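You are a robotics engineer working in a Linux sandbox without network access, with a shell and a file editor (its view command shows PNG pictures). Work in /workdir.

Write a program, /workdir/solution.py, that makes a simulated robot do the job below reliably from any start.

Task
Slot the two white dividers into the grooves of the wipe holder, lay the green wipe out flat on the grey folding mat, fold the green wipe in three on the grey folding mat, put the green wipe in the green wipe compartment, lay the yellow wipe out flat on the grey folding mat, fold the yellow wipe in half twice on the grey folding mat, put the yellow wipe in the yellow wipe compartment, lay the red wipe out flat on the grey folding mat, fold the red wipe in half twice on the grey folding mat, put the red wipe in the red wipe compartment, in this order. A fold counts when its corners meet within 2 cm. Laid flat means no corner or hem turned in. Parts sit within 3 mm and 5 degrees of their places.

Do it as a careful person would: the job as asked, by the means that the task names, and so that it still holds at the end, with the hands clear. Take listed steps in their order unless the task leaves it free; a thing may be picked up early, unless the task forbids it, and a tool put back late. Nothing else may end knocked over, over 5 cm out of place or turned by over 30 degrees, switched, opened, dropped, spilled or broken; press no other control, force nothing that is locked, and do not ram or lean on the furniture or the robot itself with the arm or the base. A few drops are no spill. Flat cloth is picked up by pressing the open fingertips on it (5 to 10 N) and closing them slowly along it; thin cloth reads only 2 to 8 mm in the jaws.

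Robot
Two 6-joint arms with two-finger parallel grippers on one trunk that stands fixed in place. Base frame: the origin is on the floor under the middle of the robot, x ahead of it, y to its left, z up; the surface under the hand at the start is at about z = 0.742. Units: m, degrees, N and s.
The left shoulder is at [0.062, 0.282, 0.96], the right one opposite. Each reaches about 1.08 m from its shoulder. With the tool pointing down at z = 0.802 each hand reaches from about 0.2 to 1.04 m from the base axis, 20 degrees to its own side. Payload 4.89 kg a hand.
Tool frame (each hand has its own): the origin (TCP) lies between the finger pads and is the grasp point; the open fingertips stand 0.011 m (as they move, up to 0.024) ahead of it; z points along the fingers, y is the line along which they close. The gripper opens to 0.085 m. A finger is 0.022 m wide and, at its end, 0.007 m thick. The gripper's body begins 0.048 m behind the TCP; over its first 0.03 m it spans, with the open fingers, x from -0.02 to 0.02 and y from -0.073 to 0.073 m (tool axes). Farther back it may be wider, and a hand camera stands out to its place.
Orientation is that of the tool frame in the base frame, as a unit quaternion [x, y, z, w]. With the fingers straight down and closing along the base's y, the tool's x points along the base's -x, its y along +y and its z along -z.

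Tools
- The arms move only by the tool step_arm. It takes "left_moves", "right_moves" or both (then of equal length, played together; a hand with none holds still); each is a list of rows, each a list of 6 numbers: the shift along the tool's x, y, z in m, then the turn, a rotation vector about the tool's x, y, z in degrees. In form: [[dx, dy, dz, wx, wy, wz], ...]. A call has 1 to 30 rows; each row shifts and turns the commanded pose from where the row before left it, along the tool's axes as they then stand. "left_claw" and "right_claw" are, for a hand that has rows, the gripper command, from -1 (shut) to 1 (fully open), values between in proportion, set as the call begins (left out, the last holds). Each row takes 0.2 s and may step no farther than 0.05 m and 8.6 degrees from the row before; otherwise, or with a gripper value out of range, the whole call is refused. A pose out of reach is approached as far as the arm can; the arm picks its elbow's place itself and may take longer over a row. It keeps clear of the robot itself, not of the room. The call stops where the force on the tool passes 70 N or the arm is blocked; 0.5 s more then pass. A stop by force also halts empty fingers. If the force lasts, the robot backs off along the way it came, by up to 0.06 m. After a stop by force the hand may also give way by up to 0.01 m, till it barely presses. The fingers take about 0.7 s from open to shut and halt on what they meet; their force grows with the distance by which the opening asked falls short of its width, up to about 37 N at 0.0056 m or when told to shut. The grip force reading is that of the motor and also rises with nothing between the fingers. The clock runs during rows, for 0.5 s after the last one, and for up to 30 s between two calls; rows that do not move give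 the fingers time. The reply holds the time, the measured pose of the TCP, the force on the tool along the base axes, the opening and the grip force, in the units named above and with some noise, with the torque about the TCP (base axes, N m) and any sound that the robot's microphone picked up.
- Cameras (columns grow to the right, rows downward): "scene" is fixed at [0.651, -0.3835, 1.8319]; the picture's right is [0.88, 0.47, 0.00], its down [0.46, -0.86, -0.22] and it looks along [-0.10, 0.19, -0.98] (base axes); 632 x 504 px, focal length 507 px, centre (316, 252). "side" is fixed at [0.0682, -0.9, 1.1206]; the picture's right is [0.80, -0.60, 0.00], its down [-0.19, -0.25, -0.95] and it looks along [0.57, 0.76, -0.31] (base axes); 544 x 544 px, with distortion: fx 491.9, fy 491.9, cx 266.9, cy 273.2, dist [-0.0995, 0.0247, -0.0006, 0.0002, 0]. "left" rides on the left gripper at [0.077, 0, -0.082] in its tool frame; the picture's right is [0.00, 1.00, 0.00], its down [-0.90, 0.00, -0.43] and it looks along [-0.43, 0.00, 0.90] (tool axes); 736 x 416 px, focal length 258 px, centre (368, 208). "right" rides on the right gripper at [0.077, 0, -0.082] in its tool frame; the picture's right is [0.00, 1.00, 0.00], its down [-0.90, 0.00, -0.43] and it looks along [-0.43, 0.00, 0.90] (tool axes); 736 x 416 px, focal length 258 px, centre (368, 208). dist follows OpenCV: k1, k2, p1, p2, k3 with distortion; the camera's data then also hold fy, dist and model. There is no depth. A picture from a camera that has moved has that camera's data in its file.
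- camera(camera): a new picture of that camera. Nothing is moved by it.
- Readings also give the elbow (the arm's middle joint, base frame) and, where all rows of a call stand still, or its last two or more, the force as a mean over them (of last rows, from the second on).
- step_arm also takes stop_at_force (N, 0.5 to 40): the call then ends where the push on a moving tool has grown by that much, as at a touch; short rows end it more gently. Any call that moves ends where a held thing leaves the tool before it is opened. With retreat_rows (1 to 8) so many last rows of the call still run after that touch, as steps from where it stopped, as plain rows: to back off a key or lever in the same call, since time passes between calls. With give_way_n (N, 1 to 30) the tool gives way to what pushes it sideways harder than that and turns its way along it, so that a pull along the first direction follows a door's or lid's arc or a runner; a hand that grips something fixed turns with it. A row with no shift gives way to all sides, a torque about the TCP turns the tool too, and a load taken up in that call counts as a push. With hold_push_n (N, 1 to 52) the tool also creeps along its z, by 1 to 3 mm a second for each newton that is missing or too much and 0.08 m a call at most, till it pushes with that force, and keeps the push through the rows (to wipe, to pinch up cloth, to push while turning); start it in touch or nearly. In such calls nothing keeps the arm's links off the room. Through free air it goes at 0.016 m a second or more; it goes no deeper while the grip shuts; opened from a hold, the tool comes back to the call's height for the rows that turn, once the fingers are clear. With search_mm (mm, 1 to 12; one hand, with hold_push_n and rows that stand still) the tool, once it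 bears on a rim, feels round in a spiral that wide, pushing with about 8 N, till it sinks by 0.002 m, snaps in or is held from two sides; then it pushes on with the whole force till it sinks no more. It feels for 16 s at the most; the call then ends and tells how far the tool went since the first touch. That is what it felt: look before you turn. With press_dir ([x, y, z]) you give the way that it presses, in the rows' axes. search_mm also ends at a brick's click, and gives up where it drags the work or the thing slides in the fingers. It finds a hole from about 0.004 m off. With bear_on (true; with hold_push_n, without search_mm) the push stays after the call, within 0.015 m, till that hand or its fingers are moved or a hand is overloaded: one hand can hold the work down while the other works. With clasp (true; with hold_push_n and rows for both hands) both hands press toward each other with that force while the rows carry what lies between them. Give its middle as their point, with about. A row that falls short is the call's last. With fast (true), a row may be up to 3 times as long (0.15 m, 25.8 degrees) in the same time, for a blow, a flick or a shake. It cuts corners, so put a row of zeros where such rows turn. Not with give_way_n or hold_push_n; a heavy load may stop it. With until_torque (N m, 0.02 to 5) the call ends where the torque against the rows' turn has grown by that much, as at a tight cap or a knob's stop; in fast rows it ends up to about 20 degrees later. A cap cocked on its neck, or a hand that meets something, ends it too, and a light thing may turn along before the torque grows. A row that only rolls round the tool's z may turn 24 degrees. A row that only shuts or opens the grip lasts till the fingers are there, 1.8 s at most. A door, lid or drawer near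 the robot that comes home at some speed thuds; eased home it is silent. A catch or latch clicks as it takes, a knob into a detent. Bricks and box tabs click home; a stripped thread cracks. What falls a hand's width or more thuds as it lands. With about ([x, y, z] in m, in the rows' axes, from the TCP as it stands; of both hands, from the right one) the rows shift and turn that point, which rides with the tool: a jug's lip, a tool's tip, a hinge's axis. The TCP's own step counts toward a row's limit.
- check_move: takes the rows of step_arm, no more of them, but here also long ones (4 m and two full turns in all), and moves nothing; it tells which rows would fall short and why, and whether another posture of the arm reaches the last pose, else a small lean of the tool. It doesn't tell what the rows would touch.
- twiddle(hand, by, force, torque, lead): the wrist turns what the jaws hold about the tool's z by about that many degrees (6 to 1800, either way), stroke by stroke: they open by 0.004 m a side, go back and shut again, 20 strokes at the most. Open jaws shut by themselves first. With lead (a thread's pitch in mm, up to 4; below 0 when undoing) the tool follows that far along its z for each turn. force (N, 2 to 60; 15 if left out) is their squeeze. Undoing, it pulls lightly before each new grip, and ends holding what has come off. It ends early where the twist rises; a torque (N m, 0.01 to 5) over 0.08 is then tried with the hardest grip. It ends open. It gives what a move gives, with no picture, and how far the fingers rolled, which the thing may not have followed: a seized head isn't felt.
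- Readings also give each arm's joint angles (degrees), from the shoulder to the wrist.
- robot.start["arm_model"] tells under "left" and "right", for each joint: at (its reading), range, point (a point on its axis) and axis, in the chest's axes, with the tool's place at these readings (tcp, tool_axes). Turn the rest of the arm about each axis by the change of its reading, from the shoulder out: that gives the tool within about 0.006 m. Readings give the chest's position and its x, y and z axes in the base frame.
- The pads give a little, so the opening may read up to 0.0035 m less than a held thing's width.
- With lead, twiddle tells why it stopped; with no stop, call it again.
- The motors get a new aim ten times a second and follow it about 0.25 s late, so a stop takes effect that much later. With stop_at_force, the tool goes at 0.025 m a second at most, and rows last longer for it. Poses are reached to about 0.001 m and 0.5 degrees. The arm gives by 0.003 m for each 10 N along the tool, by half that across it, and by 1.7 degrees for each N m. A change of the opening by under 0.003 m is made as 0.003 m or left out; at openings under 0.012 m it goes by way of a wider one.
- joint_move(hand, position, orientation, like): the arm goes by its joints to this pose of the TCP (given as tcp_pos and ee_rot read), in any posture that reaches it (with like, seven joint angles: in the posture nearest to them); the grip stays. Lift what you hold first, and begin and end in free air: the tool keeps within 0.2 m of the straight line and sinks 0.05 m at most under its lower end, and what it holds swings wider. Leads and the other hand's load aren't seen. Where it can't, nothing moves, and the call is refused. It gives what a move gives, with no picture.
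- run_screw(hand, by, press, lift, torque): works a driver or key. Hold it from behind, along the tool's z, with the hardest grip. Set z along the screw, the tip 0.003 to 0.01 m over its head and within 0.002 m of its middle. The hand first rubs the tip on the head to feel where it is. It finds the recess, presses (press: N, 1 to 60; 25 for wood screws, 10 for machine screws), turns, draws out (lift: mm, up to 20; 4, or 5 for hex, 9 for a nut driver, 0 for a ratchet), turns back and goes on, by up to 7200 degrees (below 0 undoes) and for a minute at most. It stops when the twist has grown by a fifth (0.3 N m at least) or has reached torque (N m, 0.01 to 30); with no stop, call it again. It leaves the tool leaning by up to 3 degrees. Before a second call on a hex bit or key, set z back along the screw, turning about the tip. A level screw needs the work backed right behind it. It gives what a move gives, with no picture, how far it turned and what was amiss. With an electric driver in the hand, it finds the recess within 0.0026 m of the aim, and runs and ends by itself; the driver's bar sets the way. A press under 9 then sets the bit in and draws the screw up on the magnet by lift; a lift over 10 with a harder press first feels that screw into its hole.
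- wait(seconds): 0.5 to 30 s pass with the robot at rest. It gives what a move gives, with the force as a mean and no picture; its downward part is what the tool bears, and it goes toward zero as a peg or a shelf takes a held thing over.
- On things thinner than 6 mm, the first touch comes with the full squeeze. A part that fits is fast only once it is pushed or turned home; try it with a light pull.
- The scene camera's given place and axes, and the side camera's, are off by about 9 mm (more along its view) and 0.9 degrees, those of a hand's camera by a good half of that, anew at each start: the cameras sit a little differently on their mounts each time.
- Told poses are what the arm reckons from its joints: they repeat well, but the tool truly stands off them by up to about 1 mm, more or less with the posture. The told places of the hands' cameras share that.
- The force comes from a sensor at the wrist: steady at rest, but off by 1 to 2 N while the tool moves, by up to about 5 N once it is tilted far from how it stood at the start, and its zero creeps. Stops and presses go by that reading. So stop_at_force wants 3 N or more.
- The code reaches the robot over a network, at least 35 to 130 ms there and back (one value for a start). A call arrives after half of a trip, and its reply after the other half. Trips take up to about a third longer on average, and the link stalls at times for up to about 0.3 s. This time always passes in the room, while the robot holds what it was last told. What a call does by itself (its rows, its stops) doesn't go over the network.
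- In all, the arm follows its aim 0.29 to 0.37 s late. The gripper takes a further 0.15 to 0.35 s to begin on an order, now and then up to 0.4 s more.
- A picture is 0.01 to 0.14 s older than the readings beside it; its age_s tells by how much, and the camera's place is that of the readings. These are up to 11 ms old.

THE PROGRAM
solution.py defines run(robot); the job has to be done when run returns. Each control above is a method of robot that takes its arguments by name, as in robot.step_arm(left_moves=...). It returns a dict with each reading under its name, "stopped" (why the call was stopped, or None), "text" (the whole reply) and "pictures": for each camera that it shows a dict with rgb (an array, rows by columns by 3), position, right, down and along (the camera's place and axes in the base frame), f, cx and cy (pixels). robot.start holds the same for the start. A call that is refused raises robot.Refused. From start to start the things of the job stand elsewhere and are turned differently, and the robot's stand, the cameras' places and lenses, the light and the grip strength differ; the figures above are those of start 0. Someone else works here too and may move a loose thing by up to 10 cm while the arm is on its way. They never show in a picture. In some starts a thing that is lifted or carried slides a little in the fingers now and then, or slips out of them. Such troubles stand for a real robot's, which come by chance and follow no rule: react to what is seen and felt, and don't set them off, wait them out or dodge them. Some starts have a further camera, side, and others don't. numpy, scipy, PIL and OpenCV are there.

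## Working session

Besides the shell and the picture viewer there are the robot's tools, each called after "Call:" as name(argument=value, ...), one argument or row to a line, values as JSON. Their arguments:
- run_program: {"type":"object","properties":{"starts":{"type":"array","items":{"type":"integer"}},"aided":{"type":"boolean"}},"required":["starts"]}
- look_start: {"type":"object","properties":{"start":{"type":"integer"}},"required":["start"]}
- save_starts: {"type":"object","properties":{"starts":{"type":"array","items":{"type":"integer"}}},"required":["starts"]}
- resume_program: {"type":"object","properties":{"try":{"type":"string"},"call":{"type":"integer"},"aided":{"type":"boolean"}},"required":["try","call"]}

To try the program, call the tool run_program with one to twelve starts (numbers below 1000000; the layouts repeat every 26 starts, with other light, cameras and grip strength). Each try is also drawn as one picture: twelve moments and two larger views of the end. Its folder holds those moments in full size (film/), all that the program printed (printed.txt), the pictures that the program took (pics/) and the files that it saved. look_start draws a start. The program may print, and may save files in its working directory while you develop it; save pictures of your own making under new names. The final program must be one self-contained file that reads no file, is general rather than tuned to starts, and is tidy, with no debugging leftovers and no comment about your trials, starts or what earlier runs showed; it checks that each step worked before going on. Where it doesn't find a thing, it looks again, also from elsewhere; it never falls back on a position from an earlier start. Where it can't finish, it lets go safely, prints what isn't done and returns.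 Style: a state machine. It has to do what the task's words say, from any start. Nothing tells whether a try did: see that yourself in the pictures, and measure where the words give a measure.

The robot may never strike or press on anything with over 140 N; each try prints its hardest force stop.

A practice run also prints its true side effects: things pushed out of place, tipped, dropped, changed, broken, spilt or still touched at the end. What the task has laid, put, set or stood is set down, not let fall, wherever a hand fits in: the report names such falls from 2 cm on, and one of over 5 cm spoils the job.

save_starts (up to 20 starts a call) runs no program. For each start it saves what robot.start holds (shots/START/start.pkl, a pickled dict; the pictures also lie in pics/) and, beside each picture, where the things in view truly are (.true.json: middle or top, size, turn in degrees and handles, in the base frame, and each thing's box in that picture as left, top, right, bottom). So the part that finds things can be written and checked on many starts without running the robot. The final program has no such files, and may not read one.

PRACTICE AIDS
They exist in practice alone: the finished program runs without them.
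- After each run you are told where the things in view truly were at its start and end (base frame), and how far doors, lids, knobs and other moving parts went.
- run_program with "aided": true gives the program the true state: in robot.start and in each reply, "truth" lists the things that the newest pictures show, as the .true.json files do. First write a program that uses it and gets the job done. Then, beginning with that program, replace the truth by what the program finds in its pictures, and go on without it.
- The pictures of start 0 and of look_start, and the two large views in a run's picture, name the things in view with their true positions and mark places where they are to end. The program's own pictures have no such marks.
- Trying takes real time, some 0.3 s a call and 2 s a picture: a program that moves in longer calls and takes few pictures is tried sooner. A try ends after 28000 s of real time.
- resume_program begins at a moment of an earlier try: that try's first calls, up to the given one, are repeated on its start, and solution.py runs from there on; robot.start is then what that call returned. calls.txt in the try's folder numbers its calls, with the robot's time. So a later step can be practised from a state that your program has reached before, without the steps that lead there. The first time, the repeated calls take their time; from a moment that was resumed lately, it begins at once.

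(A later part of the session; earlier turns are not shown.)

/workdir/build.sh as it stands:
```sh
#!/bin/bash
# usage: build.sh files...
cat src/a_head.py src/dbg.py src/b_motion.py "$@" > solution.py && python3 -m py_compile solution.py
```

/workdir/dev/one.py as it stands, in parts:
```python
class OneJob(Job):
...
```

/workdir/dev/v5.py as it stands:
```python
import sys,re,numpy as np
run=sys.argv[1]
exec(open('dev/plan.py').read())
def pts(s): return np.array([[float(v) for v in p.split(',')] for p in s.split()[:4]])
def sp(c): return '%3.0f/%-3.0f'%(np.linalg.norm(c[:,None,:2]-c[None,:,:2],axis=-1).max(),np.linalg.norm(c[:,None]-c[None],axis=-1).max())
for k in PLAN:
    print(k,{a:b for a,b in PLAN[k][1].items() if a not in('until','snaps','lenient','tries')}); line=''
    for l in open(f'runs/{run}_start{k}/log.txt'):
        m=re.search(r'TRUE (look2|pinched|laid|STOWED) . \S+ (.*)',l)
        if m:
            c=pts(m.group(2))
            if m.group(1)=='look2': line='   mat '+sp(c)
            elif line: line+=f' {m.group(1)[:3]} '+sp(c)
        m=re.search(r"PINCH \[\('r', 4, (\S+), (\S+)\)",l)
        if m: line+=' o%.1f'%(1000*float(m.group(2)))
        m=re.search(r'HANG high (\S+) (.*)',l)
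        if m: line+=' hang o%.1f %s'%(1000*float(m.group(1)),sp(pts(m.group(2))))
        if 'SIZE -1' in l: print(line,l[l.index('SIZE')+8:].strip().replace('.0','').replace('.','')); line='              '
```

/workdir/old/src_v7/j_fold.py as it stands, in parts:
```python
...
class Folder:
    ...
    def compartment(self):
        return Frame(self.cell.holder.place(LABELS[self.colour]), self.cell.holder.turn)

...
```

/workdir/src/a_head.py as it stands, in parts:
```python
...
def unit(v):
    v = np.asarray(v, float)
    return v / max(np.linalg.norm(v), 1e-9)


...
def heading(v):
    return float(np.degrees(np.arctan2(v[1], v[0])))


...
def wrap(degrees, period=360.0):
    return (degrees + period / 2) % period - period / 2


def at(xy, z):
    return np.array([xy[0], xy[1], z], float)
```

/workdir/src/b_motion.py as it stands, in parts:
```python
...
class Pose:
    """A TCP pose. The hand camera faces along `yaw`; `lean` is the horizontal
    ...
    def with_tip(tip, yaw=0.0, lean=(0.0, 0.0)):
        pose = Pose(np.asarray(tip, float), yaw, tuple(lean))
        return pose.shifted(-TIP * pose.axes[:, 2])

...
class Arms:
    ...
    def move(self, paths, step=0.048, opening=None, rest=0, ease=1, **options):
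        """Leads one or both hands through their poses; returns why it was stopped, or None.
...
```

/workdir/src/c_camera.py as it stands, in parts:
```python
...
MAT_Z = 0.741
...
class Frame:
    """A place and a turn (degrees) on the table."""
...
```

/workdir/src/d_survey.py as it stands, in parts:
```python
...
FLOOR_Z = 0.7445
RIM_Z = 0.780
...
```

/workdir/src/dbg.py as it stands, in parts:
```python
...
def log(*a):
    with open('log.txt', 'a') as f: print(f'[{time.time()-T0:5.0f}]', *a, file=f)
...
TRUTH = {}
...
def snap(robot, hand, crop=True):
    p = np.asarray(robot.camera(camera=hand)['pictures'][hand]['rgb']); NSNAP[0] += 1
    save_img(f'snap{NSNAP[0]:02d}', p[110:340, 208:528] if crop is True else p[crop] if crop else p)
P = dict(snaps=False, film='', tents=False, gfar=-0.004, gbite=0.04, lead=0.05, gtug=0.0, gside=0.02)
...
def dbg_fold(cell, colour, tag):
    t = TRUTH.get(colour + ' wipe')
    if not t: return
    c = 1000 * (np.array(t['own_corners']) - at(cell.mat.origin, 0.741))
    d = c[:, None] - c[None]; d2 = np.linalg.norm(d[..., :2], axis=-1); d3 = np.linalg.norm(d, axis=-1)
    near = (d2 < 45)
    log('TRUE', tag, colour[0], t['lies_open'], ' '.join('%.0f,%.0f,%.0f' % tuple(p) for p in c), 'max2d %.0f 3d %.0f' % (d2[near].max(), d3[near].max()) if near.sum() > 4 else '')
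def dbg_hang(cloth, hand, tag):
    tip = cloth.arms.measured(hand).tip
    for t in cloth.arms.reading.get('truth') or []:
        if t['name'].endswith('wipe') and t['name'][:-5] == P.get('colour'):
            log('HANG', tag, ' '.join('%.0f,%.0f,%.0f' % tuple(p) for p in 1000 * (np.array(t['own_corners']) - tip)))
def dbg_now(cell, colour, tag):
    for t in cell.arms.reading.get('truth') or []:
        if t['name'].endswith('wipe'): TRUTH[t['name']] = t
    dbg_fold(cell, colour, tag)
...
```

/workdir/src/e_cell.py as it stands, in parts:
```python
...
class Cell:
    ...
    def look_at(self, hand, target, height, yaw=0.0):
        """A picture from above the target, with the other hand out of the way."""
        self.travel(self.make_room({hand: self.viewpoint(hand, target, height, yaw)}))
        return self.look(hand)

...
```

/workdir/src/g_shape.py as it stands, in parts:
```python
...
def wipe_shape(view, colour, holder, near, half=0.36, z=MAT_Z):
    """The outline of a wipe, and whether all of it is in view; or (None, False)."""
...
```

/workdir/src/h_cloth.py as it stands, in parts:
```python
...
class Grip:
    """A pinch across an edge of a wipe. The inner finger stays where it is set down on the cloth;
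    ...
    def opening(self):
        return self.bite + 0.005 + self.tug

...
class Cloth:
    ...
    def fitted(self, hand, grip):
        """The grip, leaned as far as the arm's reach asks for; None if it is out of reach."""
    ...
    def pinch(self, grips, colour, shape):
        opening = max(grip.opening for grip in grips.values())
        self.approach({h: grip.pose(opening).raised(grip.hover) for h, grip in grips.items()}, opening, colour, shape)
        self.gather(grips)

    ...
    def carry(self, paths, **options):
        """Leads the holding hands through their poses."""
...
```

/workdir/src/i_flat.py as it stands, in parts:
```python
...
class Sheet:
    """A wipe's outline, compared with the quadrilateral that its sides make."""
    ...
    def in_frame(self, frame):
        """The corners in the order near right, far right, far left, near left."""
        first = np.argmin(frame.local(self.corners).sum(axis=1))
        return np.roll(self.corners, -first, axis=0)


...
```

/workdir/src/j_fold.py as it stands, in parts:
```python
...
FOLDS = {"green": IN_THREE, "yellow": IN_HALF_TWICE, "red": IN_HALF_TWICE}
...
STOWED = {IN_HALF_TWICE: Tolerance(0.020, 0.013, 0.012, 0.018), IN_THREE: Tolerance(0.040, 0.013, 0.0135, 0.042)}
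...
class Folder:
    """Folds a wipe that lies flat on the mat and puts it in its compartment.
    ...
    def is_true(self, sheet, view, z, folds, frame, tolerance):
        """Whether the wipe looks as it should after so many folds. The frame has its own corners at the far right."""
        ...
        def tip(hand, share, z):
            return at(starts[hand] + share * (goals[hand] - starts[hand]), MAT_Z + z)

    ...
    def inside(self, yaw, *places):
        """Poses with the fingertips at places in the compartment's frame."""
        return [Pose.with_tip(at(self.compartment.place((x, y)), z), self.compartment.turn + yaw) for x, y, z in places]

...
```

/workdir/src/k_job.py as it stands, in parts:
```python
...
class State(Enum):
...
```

```bash
cd /workdir && cat > dev/e51.py <<'E'

def _sq(self, sheet, frame=None, ground=MAT_Z):
    arms, bite = self.arms, P['bite']
    near_right, far_right, far_left, near_left = sheet.in_frame(frame or self.cell.mat)
    nose = (near_right + near_left) / 2
    inward = unit(sheet.middle - nose)
    grip = Grip(nose, inward, wrap(heading(inward) - 90), 4, bite=bite, tug=P['tug'], ground=ground)
    self.cloth.pinch({"right": self.cloth.fitted("right", grip) or grip}, self.colour, sheet.shape)
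    dbg_now(self.cell, self.colour, 'pinched')
    if P['snaps']: snap(self.cell.robot, 'right')
    here = arms.aim["right"]
    def places(*places):
        return self.inside(90.0, *[(x, 0.0, z) for x, z in places])
    self.cloth.carry({"right": [Pose.with_tip(at(here.tip[:2] + 0.01 * inward, MAT_Z + 0.03), here.yaw, 0.7 * np.asarray(here.lean))]}, step=0.02)
    log('LOW', arms.opening('right'))
    lifted = [Pose.with_tip(at(here.tip[:2] + 0.02 * inward, MAT_Z + 0.06), here.yaw, 0.4 * np.asarray(here.lean)),
              Pose.with_tip(at(here.tip[:2] + 0.06 * inward, RIM_Z + 0.15), here.yaw)]
    self.cloth.carry({"right": lifted + places((-0.13, RIM_Z + 0.15))}, step=0.035, ease=3)
    dbg_hang(self.cloth, 'right', 'high %.4f' % self.arms.opening('right'))
    end, less = 0.063 - bite, bite - 0.045
    self.cloth.carry({"right": places((-0.13, RIM_Z + 0.09 - less), (-0.06, RIM_Z + 0.08 - less), (end - 0.023, RIM_Z + 0.035), (end, FLOOR_Z + 0.008))}, step=0.022, ease=2)
    dbg_now(self.cell, self.colour, 'laid')
    arms.grip(["right"], P['open'])
    arms.move({"right": places((end + 0.005, FLOOR_Z + 0.035), (end + 0.005, FLOOR_Z + 0.08))}, step=0.014)
Folder.stow_square = _sq
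def _seen(self):
    place, z = Frame(self.compartment.origin, self.compartment.turn + 180), FLOOR_Z + 0.005
    view = self.cell.look_at("right", place.origin, 0.28)
    dbg_fold(self.cell, self.colour, 'STOWED')
    shape, whole = wipe_shape(view, self.colour, self.cell.holder, place.origin, 0.25, z)
    sheet = Sheet(shape)
    self.is_true(sheet, view, z, -1, place, STOWED[FOLDS[self.colour]])
    return sheet, place
def _cs(self):
    for n in range(5):
        sheet, place = _seen(self.folder)
        c = np.array(TRUTH[self.folder.colour + ' wipe']['own_corners'])[:, :2]
        if n == 4 or self.cell.arms.reading['t'] > P['until'] + 40 or np.linalg.norm(c[:, None] - c[None], axis=-1).max() > 0.03: break
        try: _sq(self.folder, sheet, place, FLOOR_Z)
        except StepFailed as e:
            log('FAILED', e); break
    return State.DONE
OneJob.check_stowed = _cs
E
cat > dev/plan.py <<'E'

_S = [(24,'red'),(27,'red'),(35,'red'),(49,'red'),(12,'yellow'),(13,'yellow'),(19,'yellow'),(21,'yellow'),(20,'yellow'),(7,'yellow'),(11,'yellow'),(4,'yellow')]
_V = [dict(bite=0.055, tug=0.0, rise=3.5, open=0.06), dict(bite=0.055, tug=0.006, rise=2.5, open=0.045), dict(bite=0.066, tug=0.0, rise=3.5, open=0.06)]
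PLAN = {k: ([c], dict(until=230, snaps=True, lenient=True, tries=2, **_V[i % 3])) for i, (k, c) in enumerate(_S)}
E
./build.sh src/[c-k]_*.py dev/plan.py dev/one.py dev/e51.py
```

```text
(no output)
```

Call:
run_program(
  starts=[24,27,35,49,12,13,19,21,20,7,11,4],
  aided=true,
)

```text
start 24: the program ran to its end; ended at 263 s after 158 calls; force stops 0; side effects: none; picture: runs/134_start24/film.png
truly, at the start (base frame, m): white divider middle [0.801, -0.465, 0.78], turned -90.0 degrees; white divider middle [0.845, -0.465, 0.78], turned -90.0 degrees; green wipe middle [0.909, 0.005, 0.755], its own corners [[0.916, 0.046, 0.741], [0.874, 0.11, 0.754], [0.9, -0.082, 0.745], [0.988, -0.037, 0.743]], 29% lying open; grey folding mat top [0.588, -0.105, 0.741], turned -90.0 degrees; green wipe compartment top [0.694, -0.473, 0.744], turned -90.0 degrees; yellow wipe middle [0.526, 0.265, 0.755], its own corners [[0.499, 0.227, 0.741], [0.56, 0.16, 0.755], [0.589, 0.354, 0.741], [0.443, 0.379, 0.743]], 38% lying open; yellow wipe compartment top [0.532, -0.387, 0.744], turned -90.0 degrees; red wipe middle [0.77, 0.24, 0.755], its own corners [[0.732, 0.263, 0.741], [0.67, 0.193, 0.756], [0.86, 0.2, 0.741], [0.869, 0.316, 0.742]], 33% lying open; red wipe compartment top [0.532, -0.559, 0.744], turned -90.0 degrees
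truly, at the end (base frame, m): white divider middle [0.801, -0.465, 0.78], turned -90.0 degrees; white divider middle [0.845, -0.465, 0.78], turned -90.0 degrees; green wipe middle [0.909, 0.005, 0.755], its own corners [[0.916, 0.046, 0.741], [0.874, 0.11, 0.754], [0.9, -0.082, 0.745], [0.988, -0.037, 0.743]], 29% lying open; grey folding mat top [0.588, -0.105, 0.741], turned -90.0 degrees; green wipe compartment top [0.694, -0.473, 0.744], turned -90.0 degrees; yellow wipe middle [0.526, 0.265, 0.755], its own corners [[0.499, 0.227, 0.741], [0.56, 0.16, 0.755], [0.589, 0.354, 0.741], [0.443, 0.379, 0.743]], 38% lying open; yellow wipe compartment top [0.532, -0.387, 0.744], turned -90.0 degrees; red wipe middle [0.522, -0.558, 0.751], its own corners [[0.463, -0.49, 0.752], [0.459, -0.493, 0.748], [0.45, -0.492, 0.745], [0.484, -0.497, 0.766]], 25% lying open; red wipe compartment top [0.532, -0.559, 0.744], turned -90.0 degrees
Not done: the red wipe

start 27: the program ran to its end; ended at 286 s after 184 calls; force stops 1, the hardest at 71 N; side effects: none; picture: runs/134_start27/film.png
truly, at the start (base frame, m): white divider middle [0.751, -0.365, 0.78], turned -90.0 degrees; white divider middle [0.795, -0.365, 0.78], turned -90.0 degrees; green wipe middle [0.838, 0.109, 0.756], its own corners [[0.867, 0.136, 0.741], [0.816, 0.206, 0.761], [0.777, 0.029, 0.741], [0.871, 0.016, 0.743]], 26% lying open; grey folding mat top [0.538, -0.005, 0.741], turned -90.0 degrees; green wipe compartment top [0.644, -0.373, 0.744], turned -90.0 degrees; yellow wipe middle [0.483, 0.299, 0.756], its own corners [[0.458, 0.273, 0.741], [0.521, 0.206, 0.758], [0.549, 0.387, 0.741], [0.451, 0.408, 0.742]], 30% lying open; yellow wipe compartment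 top [0.482, -0.287, 0.744], turned -90.0 degrees; red wipe middle [0.72, 0.341, 0.755], its own corners [[0.682, 0.363, 0.741], [0.62, 0.293, 0.756], [0.81, 0.301, 0.741], [0.819, 0.417, 0.742]], 33% lying open; red wipe compartment top [0.482, -0.459, 0.744], turned -90.0 degrees
truly, at the end (base frame, m): white divider middle [0.751, -0.365, 0.78], turned -90.0 degrees; white divider middle [0.795, -0.365, 0.78], turned -90.0 degrees; green wipe middle [0.838, 0.109, 0.756], its own corners [[0.867, 0.136, 0.741], [0.816, 0.206, 0.761], [0.777, 0.029, 0.741], [0.871, 0.016, 0.743]], 26% lying open; grey folding mat top [0.538, -0.005, 0.741], turned -90.0 degrees; green wipe compartment top [0.644, -0.373, 0.744], turned -90.0 degrees; yellow wipe middle [0.483, 0.299, 0.756], its own corners [[0.458, 0.273, 0.741], [0.521, 0.206, 0.758], [0.549, 0.387, 0.741], [0.451, 0.408, 0.742]], 30% lying open; yellow wipe compartment top [0.482, -0.287, 0.744], turned -90.0 degrees; red wipe middle [0.471, -0.452, 0.75], its own corners [[0.41, -0.395, 0.751], [0.404, -0.377, 0.747], [0.4, -0.378, 0.746], [0.42, -0.4, 0.752]], 27% lying open; red wipe compartment top [0.482, -0.459, 0.744], turned -90.0 degrees
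Not done: the red wipe

start 35: the program ran to its end; ended at 249 s after 149 calls; force stops 0; side effects: none; picture: runs/134_start35/film.png
truly, at the start (base frame, m): white divider middle [0.851, -0.315, 0.78], turned -90.0 degrees; white divider middle [0.895, -0.315, 0.78], turned -90.0 degrees; green wipe middle [0.945, 0.1, 0.756], its own corners [[0.969, 0.131, 0.741], [0.907, 0.194, 0.763], [0.848, 0.034, 0.741], [0.963, -0.002, 0.745]], 31% lying open; grey folding mat top [0.638, 0.045, 0.741], turned -90.0 degrees; green wipe compartment top [0.744, -0.323, 0.744], turned -90.0 degrees; yellow wipe middle [0.548, 0.394, 0.756], its own corners [[0.52, 0.358, 0.741], [0.583, 0.293, 0.75], [0.608, 0.481, 0.741], [0.471, 0.508, 0.744]], 36% lying open; yellow wipe compartment top [0.582, -0.237, 0.744], turned -90.0 degrees; red wipe middle [0.806, 0.421, 0.756], its own corners [[0.778, 0.449, 0.741], [0.701, 0.412, 0.753], [0.884, 0.385, 0.742], [0.916, 0.487, 0.746]], 35% lying open; red wipe compartment top [0.582, -0.409, 0.744], turned -90.0 degrees
truly, at the end (base frame, m): white divider middle [0.851, -0.315, 0.78], turned -90.0 degrees; white divider middle [0.895, -0.315, 0.78], turned -90.0 degrees; green wipe middle [0.945, 0.1, 0.756], its own corners [[0.969, 0.131, 0.741], [0.907, 0.194, 0.763], [0.848, 0.034, 0.741], [0.963, -0.002, 0.745]], 31% lying open; grey folding mat top [0.638, 0.045, 0.741], turned -90.0 degrees; green wipe compartment top [0.744, -0.323, 0.744], turned -90.0 degrees; yellow wipe middle [0.548, 0.394, 0.756], its own corners [[0.52, 0.358, 0.741], [0.583, 0.293, 0.75], [0.608, 0.481, 0.741], [0.471, 0.508, 0.744]], 36% lying open; yellow wipe compartment top [0.582, -0.237, 0.744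], turned -90.0 degrees; red wipe middle [0.731, 0.029, 0.748], its own corners [[0.786, 0.204, 0.748], [0.643, -0.004, 0.744], [0.736, 0.022, 0.745], [0.611, 0.039, 0.753]], 39% lying open; red wipe compartment top [0.582, -0.409, 0.744], turned -90.0 degrees
spread: the pinch did not catch the wipe
Not done: the red wipe

start 49: the program ran to its end; ended at 283 s after 184 calls; force stops 0; side effects: none; picture: runs/134_start49/film.png
truly, at the start (base frame, m): white divider middle [0.751, -0.465, 0.78], turned -90.0 degrees; white divider middle [0.795, -0.465, 0.78], turned -90.0 degrees; green wipe middle [0.848, 0.02, 0.757], its own corners [[0.874, 0.055, 0.741], [0.815, 0.109, 0.757], [0.859, -0.016, 0.741], [0.899, -0.077, 0.743]], 25% lying open; grey folding mat top [0.538, -0.105, 0.741], turned -90.0 degrees; green wipe compartment top [0.644, -0.473, 0.744], turned -90.0 degrees; yellow wipe middle [0.479, 0.278, 0.757], its own corners [[0.471, 0.247, 0.741], [0.559, 0.216, 0.751], [0.514, 0.382, 0.741], [0.384, 0.355, 0.741]], 33% lying open; yellow wipe compartment top [0.482, -0.387, 0.744], turned -90.0 degrees; red wipe middle [0.72, 0.241, 0.755], its own corners [[0.682, 0.263, 0.741], [0.62, 0.193, 0.756], [0.81, 0.201, 0.741], [0.819, 0.317, 0.742]], 33% lying open; red wipe compartment top [0.482, -0.559, 0.744], turned -90.0 degrees
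truly, at the end (base frame, m): white divider middle [0.751, -0.465, 0.78], turned -90.0 degrees; white divider middle [0.795, -0.465, 0.78], turned -90.0 degrees; green wipe middle [0.848, 0.02, 0.757], its own corners [[0.874, 0.055, 0.741], [0.815, 0.109, 0.757], [0.859, -0.016, 0.741], [0.899, -0.077, 0.743]], 25% lying open; grey folding mat top [0.538, -0.105, 0.741], turned -90.0 degrees; green wipe compartment top [0.644, -0.473, 0.744], turned -90.0 degrees; yellow wipe middle [0.479, 0.278, 0.757], its own corners [[0.471, 0.247, 0.741], [0.559, 0.216, 0.751], [0.514, 0.382, 0.741], [0.384, 0.355, 0.741]], 33% lying open; yellow wipe compartment top [0.482, -0.387, 0.744], turned -90.0 degrees; red wipe middle [0.473, -0.556, 0.751], its own corners [[0.415, -0.487, 0.751], [0.411, -0.496, 0.756], [0.424, -0.488, 0.753], [0.399, -0.494, 0.747]], 24% lying open; red wipe compartment top [0.482, -0.559, 0.744], turned -90.0 degrees
Not done: the red wipe

start 12: the program ran to its end; ended at 192 s after 121 calls; force stops 0; side effects: none; picture: runs/134_start12/film.png
truly, at the start (base frame, m): white divider middle [0.801, -0.465, 0.78], turned -90.0 degrees; white divider middle [0.845, -0.465, 0.78], turned -90.0 degrees; green wipe middle [0.867, -0.039, 0.754], its own corners [[0.888, 0.01, 0.743], [0.821, 0.057, 0.749], [0.807, -0.134, 0.741], [0.923, -0.116, 0.741]], 39% lying open; grey folding mat top [0.588, -0.105, 0.741], turned -90.0 degrees; green wipe compartment top [0.694, -0.473, 0.744], turned -90.0 degrees; yellow wipe middle [0.526, 0.202, 0.757], its own corners [[0.503, 0.173, 0.742], [0.561, 0.104, 0.761], [0.592, 0.272, 0.741], [0.49, 0.306, 0.741]], 36% lying open; yellow wipe compartment top [0.532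, -0.387, 0.744], turned -90.0 degrees; red wipe middle [0.819, 0.264, 0.756], its own corners [[0.78, 0.291, 0.741], [0.719, 0.223, 0.761], [0.906, 0.253, 0.741], [0.862, 0.34, 0.743]], 27% lying open; red wipe compartment top [0.532, -0.559, 0.744], turned -90.0 degrees
truly, at the end (base frame, m): white divider middle [0.801, -0.465, 0.78], turned -90.0 degrees; white divider middle [0.845, -0.465, 0.78], turned -90.0 degrees; green wipe middle [0.867, -0.039, 0.754], its own corners [[0.888, 0.01, 0.743], [0.821, 0.057, 0.749], [0.807, -0.134, 0.741], [0.923, -0.116, 0.741]], 39% lying open; grey folding mat top [0.588, -0.105, 0.741], turned -90.0 degrees; green wipe compartment top [0.694, -0.473, 0.744], turned -90.0 degrees; yellow wipe middle [0.482, -0.391, 0.764], its own corners [[0.415, -0.379, 0.741], [0.393, -0.445, 0.752], [0.468, -0.315, 0.756], [0.454, -0.309, 0.776]], 28% lying open; yellow wipe compartment top [0.532, -0.387, 0.744], turned -90.0 degrees; red wipe middle [0.819, 0.264, 0.756], its own corners [[0.78, 0.291, 0.741], [0.719, 0.223, 0.761], [0.906, 0.253, 0.741], [0.862, 0.34, 0.743]], 27% lying open; red wipe compartment top [0.532, -0.559, 0.744], turned -90.0 degrees
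Not done: the yellow wipe

start 13: the program ran to its end; ended at 239 s after 141 calls; force stops 0; side effects: none; picture: runs/134_start13/film.png
truly, at the start (base frame, m): white divider middle [0.851, -0.365, 0.78], turned -90.0 degrees; white divider middle [0.895, -0.365, 0.78], turned -90.0 degrees; green wipe middle [0.964, 0.059, 0.756], its own corners [[0.984, 0.099, 0.741], [0.918, 0.156, 0.759], [0.938, -0.032, 0.741], [1.025, -0.014, 0.742]], 30% lying open; grey folding mat top [0.638, -0.005, 0.741], turned -90.0 degrees; green wipe compartment top [0.744, -0.373, 0.744], turned -90.0 degrees; yellow wipe middle [0.556, 0.337, 0.755], its own corners [[0.548, 0.317, 0.741], [0.569, 0.24, 0.752], [0.619, 0.416, 0.743], [0.536, 0.446, 0.743]], 30% lying open; yellow wipe compartment top [0.582, -0.287, 0.744], turned -90.0 degrees; red wipe middle [0.824, 0.386, 0.755], its own corners [[0.784, 0.403, 0.741], [0.725, 0.345, 0.749], [0.911, 0.363, 0.741], [0.922, 0.486, 0.741]], 37% lying open; red wipe compartment top [0.582, -0.459, 0.744], turned -90.0 degrees
truly, at the end (base frame, m): white divider middle [0.851, -0.365, 0.78], turned -90.0 degrees; white divider middle [0.895, -0.365, 0.78], turned -90.0 degrees; green wipe middle [0.964, 0.059, 0.756], its own corners [[0.984, 0.099, 0.741], [0.918, 0.156, 0.759], [0.938, -0.032, 0.741], [1.025, -0.014, 0.742]], 30% lying open; grey folding mat top [0.638, -0.005, 0.741], turned -90.0 degrees; green wipe compartment top [0.744, -0.373, 0.744], turned -90.0 degrees; yellow wipe middle [0.575, -0.283, 0.756], its own corners [[0.499, -0.226, 0.754], [0.51, -0.223, 0.747], [0.544, -0.217, 0.745], [0.54, -0.217, 0.747]], 22% lying open; yellow wipe compartment top [0.582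, -0.287, 0.744], turned -90.0 degrees; red wipe middle [0.824, 0.386, 0.755], its own corners [[0.784, 0.403, 0.741], [0.725, 0.345, 0.749], [0.911, 0.363, 0.741], [0.922, 0.486, 0.741]], 37% lying open; red wipe compartment top [0.582, -0.459, 0.744], turned -90.0 degrees
Not done: the yellow wipe

start 19: the program ran to its end; ended at 276 s after 161 calls; force stops 0; side effects: none; picture: runs/134_start19/film.png
truly, at the start (base frame, m): white divider middle [0.851, -0.465, 0.78], turned -90.0 degrees; white divider middle [0.895, -0.465, 0.78], turned -90.0 degrees; green wipe middle [0.969, -0.031, 0.754], its own corners [[0.974, 0.008, 0.741], [0.905, 0.052, 0.756], [0.936, -0.126, 0.741], [1.061, -0.133, 0.742]], 34% lying open; grey folding mat top [0.638, -0.105, 0.741], turned -90.0 degrees; green wipe compartment top [0.744, -0.473, 0.744], turned -90.0 degrees; yellow wipe middle [0.587, 0.192, 0.756], its own corners [[0.573, 0.159, 0.741], [0.631, 0.101, 0.753], [0.638, 0.287, 0.741], [0.495, 0.291, 0.743]], 34% lying open; yellow wipe compartment top [0.582, -0.387, 0.744], turned -90.0 degrees; red wipe middle [0.883, 0.249, 0.755], its own corners [[0.842, 0.275, 0.741], [0.783, 0.221, 0.748], [0.967, 0.188, 0.741], [0.972, 0.299, 0.741]], 37% lying open; red wipe compartment top [0.582, -0.559, 0.744], turned -90.0 degrees
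truly, at the end (base frame, m): white divider middle [0.851, -0.465, 0.78], turned -90.0 degrees; white divider middle [0.895, -0.465, 0.78], turned -90.0 degrees; green wipe middle [0.969, -0.031, 0.754], its own corners [[0.974, 0.008, 0.741], [0.905, 0.052, 0.756], [0.936, -0.126, 0.741], [1.061, -0.133, 0.742]], 34% lying open; grey folding mat top [0.638, -0.105, 0.741], turned -90.0 degrees; green wipe compartment top [0.744, -0.473, 0.744], turned -90.0 degrees; yellow wipe middle [0.575, -0.384, 0.751], its own corners [[0.512, -0.327, 0.762], [0.525, -0.321, 0.762], [0.503, -0.32, 0.745], [0.508, -0.326, 0.75]], 24% lying open; yellow wipe compartment top [0.582, -0.387, 0.744], turned -90.0 degrees; red wipe middle [0.883, 0.249, 0.755], its own corners [[0.842, 0.275, 0.741], [0.783, 0.221, 0.748], [0.967, 0.188, 0.741], [0.972, 0.299, 0.741]], 37% lying open; red wipe compartment top [0.582, -0.559, 0.744], turned -90.0 degrees
Not done: the yellow wipe

start 21: the program ran to its end; ended at 306 s after 182 calls; force stops 0; side effects: none; picture: runs/134_start21/film.png
truly, at the start (base frame, m): white divider middle [0.851, -0.365, 0.78], turned -90.0 degrees; white divider middle [0.895, -0.365, 0.78], turned -90.0 degrees; green wipe middle [0.923, 0.057, 0.754], its own corners [[0.944, 0.098, 0.741], [0.878, 0.157, 0.761], [0.896, -0.043, 0.741], [0.954, -0.046, 0.741]], 30% lying open; grey folding mat top [0.638, -0.005, 0.741], turned -90.0 degrees; green wipe compartment top [0.744, -0.373, 0.744], turned -90.0 degrees; yellow wipe middle [0.555, 0.335, 0.756], its own corners [[0.538, 0.313, 0.741], [0.575, 0.232, 0.75], [0.593, 0.413, 0.741], [0.548, 0.436, 0.741]], 32% lying open; yellow wipe compartment top [0.582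, -0.287, 0.744], turned -90.0 degrees; red wipe middle [0.871, 0.384, 0.755], its own corners [[0.839, 0.396, 0.741], [0.788, 0.325, 0.756], [0.967, 0.337, 0.741], [0.955, 0.495, 0.745]], 37% lying open; red wipe compartment top [0.582, -0.459, 0.744], turned -90.0 degrees
truly, at the end (base frame, m): white divider middle [0.851, -0.365, 0.78], turned -90.0 degrees; white divider middle [0.895, -0.365, 0.78], turned -90.0 degrees; green wipe middle [0.923, 0.057, 0.754], its own corners [[0.944, 0.098, 0.741], [0.878, 0.157, 0.761], [0.896, -0.043, 0.741], [0.954, -0.046, 0.741]], 30% lying open; grey folding mat top [0.638, -0.005, 0.741], turned -90.0 degrees; green wipe compartment top [0.744, -0.373, 0.744], turned -90.0 degrees; yellow wipe middle [0.601, -0.282, 0.757], its own corners [[0.532, -0.215, 0.75], [0.553, -0.224, 0.754], [0.544, -0.224, 0.757], [0.548, -0.214, 0.748]], 23% lying open; yellow wipe compartment top [0.582, -0.287, 0.744], turned -90.0 degrees; red wipe middle [0.871, 0.384, 0.755], its own corners [[0.839, 0.396, 0.741], [0.788, 0.325, 0.756], [0.967, 0.337, 0.741], [0.955, 0.495, 0.745]], 37% lying open; red wipe compartment top [0.582, -0.459, 0.744], turned -90.0 degrees
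Not done: the yellow wipe

start 20: the program ran to its end; ended at 211 s after 132 calls; force stops 0; side effects: none; picture: runs/134_start20/film.png
truly, at the start (base frame, m): white divider middle [0.851, -0.415, 0.78], turned -90.0 degrees; white divider middle [0.895, -0.415, 0.78], turned -90.0 degrees; green wipe middle [0.915, -0.017, 0.754], its own corners [[0.944, 0.027, 0.741], [0.885, 0.09, 0.754], [0.862, -0.102, 0.741], [0.984, -0.143, 0.746]], 39% lying open; grey folding mat top [0.638, -0.055, 0.741], turned -90.0 degrees; green wipe compartment top [0.744, -0.423, 0.744], turned -90.0 degrees; yellow wipe middle [0.544, 0.304, 0.754], its own corners [[0.526, 0.243, 0.741], [0.607, 0.211, 0.768], [0.585, 0.398, 0.741], [0.439, 0.376, 0.738]], 38% lying open; yellow wipe compartment top [0.582, -0.337, 0.744], turned -90.0 degrees; red wipe middle [0.85, 0.342, 0.756], its own corners [[0.798, 0.355, 0.741], [0.774, 0.264, 0.761], [0.947, 0.309, 0.741], [0.916, 0.466, 0.744]], 38% lying open; red wipe compartment top [0.582, -0.509, 0.744], turned -90.0 degrees
truly, at the end (base frame, m): white divider middle [0.851, -0.415, 0.78], turned -90.0 degrees; white divider middle [0.895, -0.415, 0.78], turned -90.0 degrees; green wipe middle [0.915, -0.017, 0.754], its own corners [[0.944, 0.027, 0.741], [0.885, 0.09, 0.754], [0.862, -0.102, 0.741], [0.984, -0.143, 0.746]], 39% lying open; grey folding mat top [0.638, -0.055, 0.741], turned -90.0 degrees; green wipe compartment top [0.744, -0.423, 0.744], turned -90.0 degrees; yellow wipe middle [0.571, -0.334, 0.751], its own corners [[0.499, -0.267, 0.745], [0.508, -0.269, 0.765], [0.514, -0.27, 0.76], [0.529, -0.277, 0.764]], 25% lying open; yellow wipe compartment top [0.582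, -0.337, 0.744], turned -90.0 degrees; red wipe middle [0.85, 0.342, 0.756], its own corners [[0.798, 0.355, 0.741], [0.774, 0.264, 0.761], [0.947, 0.309, 0.741], [0.916, 0.466, 0.744]], 38% lying open; red wipe compartment top [0.582, -0.509, 0.744], turned -90.0 degrees
Not done: the yellow wipe

start 7: the program ran to its end; ended at 226 s after 140 calls; force stops 0; side effects: none; picture: runs/134_start7/film.png
truly, at the start (base frame, m): white divider middle [0.851, -0.415, 0.78], turned -90.0 degrees; white divider middle [0.895, -0.415, 0.78], turned -90.0 degrees; green wipe middle [0.907, 0.023, 0.755], its own corners [[0.93, 0.065, 0.741], [0.858, 0.117, 0.767], [0.851, -0.068, 0.741], [0.956, -0.08, 0.743]], 30% lying open; grey folding mat top [0.638, -0.055, 0.741], turned -90.0 degrees; green wipe compartment top [0.744, -0.423, 0.744], turned -90.0 degrees; yellow wipe middle [0.571, 0.302, 0.757], its own corners [[0.551, 0.259, 0.741], [0.622, 0.212, 0.751], [0.58, 0.39, 0.742], [0.523, 0.387, 0.741]], 32% lying open; yellow wipe compartment top [0.582, -0.337, 0.744], turned -90.0 degrees; red wipe middle [0.816, 0.343, 0.756], its own corners [[0.774, 0.365, 0.741], [0.72, 0.298, 0.755], [0.907, 0.298, 0.741], [0.914, 0.45, 0.743]], 37% lying open; red wipe compartment top [0.582, -0.509, 0.744], turned -90.0 degrees
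truly, at the end (base frame, m): white divider middle [0.851, -0.415, 0.78], turned -90.0 degrees; white divider middle [0.895, -0.415, 0.78], turned -90.0 degrees; green wipe middle [0.907, 0.023, 0.755], its own corners [[0.93, 0.065, 0.741], [0.858, 0.117, 0.767], [0.851, -0.068, 0.741], [0.956, -0.08, 0.743]], 30% lying open; grey folding mat top [0.638, -0.055, 0.741], turned -90.0 degrees; green wipe compartment top [0.744, -0.423, 0.744], turned -90.0 degrees; yellow wipe middle [0.584, -0.337, 0.751], its own corners [[0.548, -0.26, 0.75], [0.532, -0.265, 0.757], [0.535, -0.259, 0.751], [0.516, -0.277, 0.749]], 25% lying open; yellow wipe compartment top [0.582, -0.337, 0.744], turned -90.0 degrees; red wipe middle [0.816, 0.343, 0.756], its own corners [[0.774, 0.365, 0.741], [0.72, 0.298, 0.755], [0.907, 0.298, 0.741], [0.914, 0.45, 0.743]], 37% lying open; red wipe compartment top [0.582, -0.509, 0.744], turned -90.0 degrees
Not done: the yellow wipe

start 11: the program ran to its end; ended at 295 s after 181 calls; force stops 0; side effects: none; picture: runs/134_start11/film.png
truly, at the start (base frame, m): white divider middle [0.851, -0.365, 0.78], turned -90.0 degrees; white divider middle [0.895, -0.365, 0.78], turned -90.0 degrees; green wipe middle [0.932, 0.068, 0.755], its own corners [[0.946, 0.103, 0.741], [0.894, 0.162, 0.76], [0.898, -0.029, 0.741], [0.989, -0.034, 0.743]], 31% lying open; grey folding mat top [0.638, -0.005, 0.741], turned -90.0 degrees; green wipe compartment top [0.744, -0.373, 0.744], turned -90.0 degrees; yellow wipe middle [0.579, 0.386, 0.755], its own corners [[0.579, 0.351, 0.741], [0.646, 0.303, 0.752], [0.558, 0.46, 0.741], [0.542, 0.462, 0.741]], 30% lying open; yellow wipe compartment top [0.582, -0.287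, 0.744], turned -90.0 degrees; red wipe middle [0.831, 0.383, 0.755], its own corners [[0.794, 0.396, 0.741], [0.75, 0.308, 0.763], [0.939, 0.324, 0.741], [0.92, 0.485, 0.743]], 35% lying open; red wipe compartment top [0.582, -0.459, 0.744], turned -90.0 degrees
truly, at the end (base frame, m): white divider middle [0.851, -0.365, 0.78], turned -90.0 degrees; white divider middle [0.895, -0.365, 0.78], turned -90.0 degrees; green wipe middle [0.932, 0.068, 0.755], its own corners [[0.946, 0.103, 0.741], [0.894, 0.162, 0.76], [0.898, -0.029, 0.741], [0.989, -0.034, 0.743]], 31% lying open; grey folding mat top [0.638, -0.005, 0.741], turned -90.0 degrees; green wipe compartment top [0.744, -0.373, 0.744], turned -90.0 degrees; yellow wipe middle [0.606, -0.289, 0.758], its own corners [[0.552, -0.225, 0.759], [0.544, -0.241, 0.745], [0.557, -0.217, 0.751], [0.554, -0.225, 0.755]], 20% lying open; yellow wipe compartment top [0.582, -0.287, 0.744], turned -90.0 degrees; red wipe middle [0.831, 0.383, 0.755], its own corners [[0.794, 0.396, 0.741], [0.75, 0.308, 0.763], [0.939, 0.324, 0.741], [0.92, 0.485, 0.743]], 35% lying open; red wipe compartment top [0.582, -0.459, 0.744], turned -90.0 degrees
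Not done: the yellow wipe

start 4: the program ran to its end; ended at 255 s after 164 calls; force stops 0; side effects: none; picture: runs/134_start4/film.png
truly, at the start (base frame, m): white divider middle [0.851, -0.365, 0.78], turned -90.0 degrees; white divider middle [0.895, -0.365, 0.78], turned -90.0 degrees; green wipe middle [0.926, 0.122, 0.756], its own corners [[0.944, 0.152, 0.741], [0.904, 0.22, 0.745], [0.907, 0.028, 0.741], [1.003, 0.082, 0.743]], 28% lying open; grey folding mat top [0.638, -0.005, 0.741], turned -90.0 degrees; green wipe compartment top [0.744, -0.373, 0.744], turned -90.0 degrees; yellow wipe middle [0.618, 0.359, 0.757], its own corners [[0.591, 0.321, 0.741], [0.641, 0.243, 0.759], [0.625, 0.437, 0.741], [0.573, 0.446, 0.741]], 35% lying open; yellow wipe compartment top [0.582, -0.287, 0.744], turned -90.0 degrees; red wipe middle [0.82, 0.34, 0.755], its own corners [[0.782, 0.363, 0.741], [0.72, 0.293, 0.756], [0.91, 0.3, 0.741], [0.919, 0.416, 0.742]], 33% lying open; red wipe compartment top [0.582, -0.459, 0.744], turned -90.0 degrees
truly, at the end (base frame, m): white divider middle [0.851, -0.365, 0.78], turned -90.0 degrees; white divider middle [0.895, -0.365, 0.78], turned -90.0 degrees; green wipe middle [0.926, 0.122, 0.756], its own corners [[0.944, 0.152, 0.741], [0.904, 0.22, 0.745], [0.907, 0.028, 0.741], [1.003, 0.082, 0.743]], 28% lying open; grey folding mat top [0.638, -0.005, 0.741], turned -90.0 degrees; green wipe compartment top [0.744, -0.373, 0.744], turned -90.0 degrees; yellow wipe middle [0.574, -0.287, 0.753], its own corners [[0.524, -0.204, 0.754], [0.522, -0.23, 0.756], [0.521, -0.23, 0.759], [0.505, -0.23, 0.754]], 25% lying open; yellow wipe compartment top [0.582, -0.287, 0.744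], turned -90.0 degrees; red wipe middle [0.82, 0.34, 0.755], its own corners [[0.782, 0.363, 0.741], [0.72, 0.293, 0.756], [0.91, 0.3, 0.741], [0.919, 0.416, 0.742]], 33% lying open; red wipe compartment top [0.582, -0.459, 0.744], turned -90.0 degrees
Not done: the yellow wipe
```

```bash
cd /workdir && sed -i "s/        m=re.search(r'HANG high/        m=re.search(r'LOW (\\\\S+)',l)\n        if m: line+=' low%.1f'%(1000*float(m.group(1)))\n&/" dev/v5.py && python3 dev/v5.py 134
```

```text
24 {'bite': 0.055, 'tug': 0.0, 'rise': 3.5, 'open': 0.06}
   mat  28/28  o8.8 pin  30/31  low8.8 hang o5.6  29/41  lai  20/23  STO  19/22  [[-5, -13], [-3, 1]] blunt 4 setback 20 dent [1 1 3 2]
               o6.4 pin  19/22  low6.0 hang o6.0  43/57  lai  29/33  STO  28/31  [[-3, -13], [-4, -2]] blunt 2 setback 26 dent [0 1 3 2]
               o6.4 pin  29/33  low6.4 hang o6.4  27/52  lai  34/40  STO  34/40  [[2, -13], [-3, -1]] blunt 3 setback 44 dent [2 3 3 1]
27 {'bite': 0.055, 'tug': 0.006, 'rise': 2.5, 'open': 0.045}
   mat   6/6   o10.8 pin   5/6   low9.6 hang o5.2  16/30  lai   9/10  STO  10/10  [[-6, -8], [-1, 5]] blunt 4 setback 5 dent [0 1 2 1]
               o9.2 pin  13/14  low8.4 hang o8.4   9/24  lai  19/20  STO  20/21  [[-7, -3], [-8, 18]] blunt 16 setback 15 dent [1 1 2 1]
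               o8.0 pin  21/26  low7.6 hang o7.6  18/34  lai  24/25  STO  23/25  [[-2, -4], [-4, 16]] blunt 16 setback 17 dent [2 1 2 1]
               o10.0 pin  21/24  low9.6 hang o9.6  17/36  lai  29/30  STO  30/30  [[4, -5], [-4, 16]] blunt 15 setback 28 dent [1 1 1 0]
35 {'bite': 0.066, 'tug': 0.0, 'rise': 3.5, 'open': 0.06}
49 {'bite': 0.055, 'tug': 0.0, 'rise': 3.5, 'open': 0.06}
   mat   7/10  o9.6 pin   7/9   low9.2 hang o5.2  39/45  lai  14/15  STO  14/15  [[-1, -5], [2, 3]] blunt 8 setback 12 dent [1 1 1 1]
               o8.4 pin  12/13  low7.2 hang o7.2  26/32  lai  14/14  STO  13/14  [[-2, -8], [1, 2]] blunt 7 setback 15 dent [1 2 1 1]
               o4.4 pin  13/15  low4.4 hang o4.4  22/39  lai  25/26  STO  25/26  [[0, -13], [1, 4]] blunt 11 setback 17 dent [1 4 2 0]
               o4.4 pin  19/21  low4.0 hang o4.0  25/42  lai  26/27  STO  26/27  [[-2, -11], [2, 3]] blunt 11 setback 19 dent [1 4 1 1]
               o4.4 pin  18/18  low4.4 hang o4.4  27/41  lai  26/26  STO  26/26  [[0, -12], [2, 2]] blunt 9 setback 18 dent [2 4 1 0]
12 {'bite': 0.055, 'tug': 0.006, 'rise': 2.5, 'open': 0.045}
   mat   3/9   o11.2 pin   6/9   low8.4 hang o2.4 130/162 lai 144/146 STO 150/151 [[21, 25], [-40, 52]] blunt 22 setback 54 dent [2 2 3 8]
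13 {'bite': 0.066, 'tug': 0.0, 'rise': 3.5, 'open': 0.06}
   mat  17/21  o6.4 pin  18/21  low5.2 hang o5.2  36/37  lai  20/22  STO  20/23  [[1, -8], [-4, 8]] blunt 7 setback 4 dent [1 1 4 1]
               o6.0 pin  11/21  low5.2 hang o5.2  51/51  lai  46/46  STO  46/47  [[-11, -28], [13, -3]] blunt 9 setback 14 dent [1 1 2 3]
19 {'bite': 0.055, 'tug': 0.0, 'rise': 3.5, 'open': 0.06}
   mat   6/21  o9.2 pin   7/19  low8.8 hang o6.8  28/33  lai  11/21  STO  11/22  [[-6, -12], [-0, 1]] blunt 5 setback 11 dent [0 1 3 1]
               o6.4 pin  12/23  low6.0 hang o6.0  27/39  lai  22/28  STO  22/28  [[-6, -19], [-2, 1]] blunt 5 setback 20 dent [0 2 6 1]
21 {'bite': 0.055, 'tug': 0.006, 'rise': 2.5, 'open': 0.045}
   mat   6/12  o10.8 pin   4/11  low8.4 hang o3.6  53/68  lai  24/27  STO  24/28  [[-11, -1], [-1, 4]] blunt 9 setback 20 dent [1 2 1 1]
               o4.1 pin  18/23  low4.1 hang o4.1  13/38  lai  26/26  STO  25/25  [[-1, -8], [-8, 9]] blunt 9 setback 23 dent [2 3 2 1]
               o5.2 pin  21/21  low4.8 hang o4.8  23/40  lai  25/26  STO  26/27  [[-5, -19], [-14, 19]] blunt 8 setback 25 dent [1 3 5 2]
               o6.0 pin  24/24  low4.1 hang o4.1  13/36  lai  25/25  STO  23/23  [[-11, -15], [-14, 17]] blunt 17 setback 14 dent [1 6 5 1]
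20 {'bite': 0.066, 'tug': 0.0, 'rise': 3.5, 'open': 0.06}
   mat  11/25  o5.9 pin  15/26  low5.6 hang o5.6  28/46  lai  20/23  STO  20/22  [[-9, -15], [0, -0]] blunt 4 setback 18 dent [-0  1  3  1]
               o11.2 pin  14/16  low9.9 hang o9.2  33/55  lai  32/37  STO  32/37  [[-1, -6], [-1, -4]] blunt 2 setback 44 dent [1 1 2 1]
7 {'bite': 0.055, 'tug': 0.0, 'rise': 3.5, 'open': 0.06}
   mat   8/12  o8.6 pin   7/13  low8.6 hang o5.5  25/38  lai  19/20  STO  19/20  [[-5, -12], [0, 5]] blunt 5 setback 16 dent [1 1 1 1]
               o10.5 pin  16/19  low8.2 hang o5.1  29/46  lai  36/36  STO  36/36  [[-1, -10], [3, 2]] blunt 16 setback 28 dent [1 4 1 1]
11 {'bite': 0.055, 'tug': 0.006, 'rise': 2.5, 'open': 0.045}
   mat   5/14  o13.2 pin   7/15  low11.5 hang o4.3  44/54  lai  18/23  STO  18/22  [[-8, -15], [-7, 13]] blunt 16 setback 17 dent [3 2 1 1]
               o6.0 pin  20/24  low5.5 hang o5.5  36/49  lai  24/24  STO  23/24  [[-15, -24], [5, 6]] blunt 17 setback 14 dent [3 1 1 1]
               o7.2 pin  23/29  low6.0 hang o6.0  48/53  lai  26/26  STO  27/28  [[-17, -44], [10, 5]] blunt 12 setback 11 dent [2 4 1 3]
4 {'bite': 0.066, 'tug': 0.0, 'rise': 3.5, 'open': 0.06}
   mat   9/10  o6.0 pin  10/10  low6.0 hang o5.5  33/45  lai  15/15  STO  14/15  [[-10, -5], [4, 7]] blunt 8 setback 11 dent [-0  1  8  1]
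               o4.4 pin  14/14  low4.4 hang o4.4  30/39  lai  27/27  STO  26/26  [[-10, 2], [4, 14]] blunt 21 setback 31 dent [4 5 2 3]
               o8.7 pin  28/28  low8.7 hang o9.2  40/48  lai  33/33  STO  32/32  [[-7, 4], [6, 18]] blunt 23 setback 45 dent [6 8 4 3]
```

```bash
cd /workdir && grep -n "DIV\|FAILED\|look " runs/132_start232/log.txt | sed -n 8,34p | cut -c1-260; python3 - <<'E'
import pickle,glob,cv2,numpy as np
ims=[]
for n in (8,13,14,17):
    f=glob.glob(f'runs/132_start232/look{n:03d}_*.pkl')[0]; d=pickle.load(open(f,'rb'))
    ims.append(cv2.resize(d['pic']['rgb'][...,::-1],(736,416)))
cv2.imwrite('tmp/v.png',np.vstack([np.hstack(ims[:2]),np.hstack(ims[2:])]))
print(d['truth']['white divider'])
E
```

```text
14:[   15] STATE TAKE_DIVIDER ['green'] 10
16:[   18] look 8 right
19:[   20] look 9 right
25:[   27] DIV 0.004 [([0.8, -0.465, 0.832], -90.0, 0), ([0.845, -0.465, 0.78], -90.0, 0)]
26:[   27] STATE SLOT_DIVIDER ['green'] 23
28:[   29] DIV 0.004 [([0.623, -0.387, 0.824], -90.0, 0), ([0.845, -0.465, 0.78], -90.0, 0)]
30:[   32] DIV 0.004 [([0.623, -0.387, 0.772], -90.0, 0), ([0.845, -0.465, 0.78], -90.0, 0)]
36:[   39] look 10 right
45:[   48] STATE TAKE_DIVIDER ['green'] 44
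47:[   51] look 11 right
50:[   54] look 12 right
56:[   62] DIV 0.004 [([0.623, -0.387, 0.772], -90.0, 0), ([0.846, -0.465, 0.832], -90.0, 0)]
57:[   62] STATE SLOT_DIVIDER ['green'] 56
59:[   65] DIV 0.0 [([0.623, -0.387, 0.772], -90.0, 0), ([0.729, -0.522, 0.772], -91.0, 0)]
60:[   65] FAILED the divider slipped from the fingers
64:[   69] look 13 right
66:[   69] STATE TAKE_DIVIDER ['green'] 61
68:[   71] look 14 right
71:[   74] look 15 scene
85:[   88] FAILED a hand did not get to its place
88:[   91] look 16 right
90:[   91] STATE TAKE_DIVIDER ['green'] 83
92:[   93] look 17 right
95:[   96] look 18 scene
109:[  112] FAILED a hand did not get to its place
112:[  114] look 19 right
114:[  114] STATE TAKE_DIVIDER ['green'] 107
[{'name': 'white divider', 'centre': [0.623, -0.387, 0.772], 'size': [0.164, 0.004, 0.056], 'yaw': -90.0, 'tilt': 0, 'foot_top_z': [0.744, 0.8]}, {'name': 'white divider', 'centre': [0.729, -0.522, 0.772], 'size': [0.164, 0.004, 0.056], 'yaw': -91.0, 'tilt': 0, 'foot_top_z': [0.744, 0.8]}]
```

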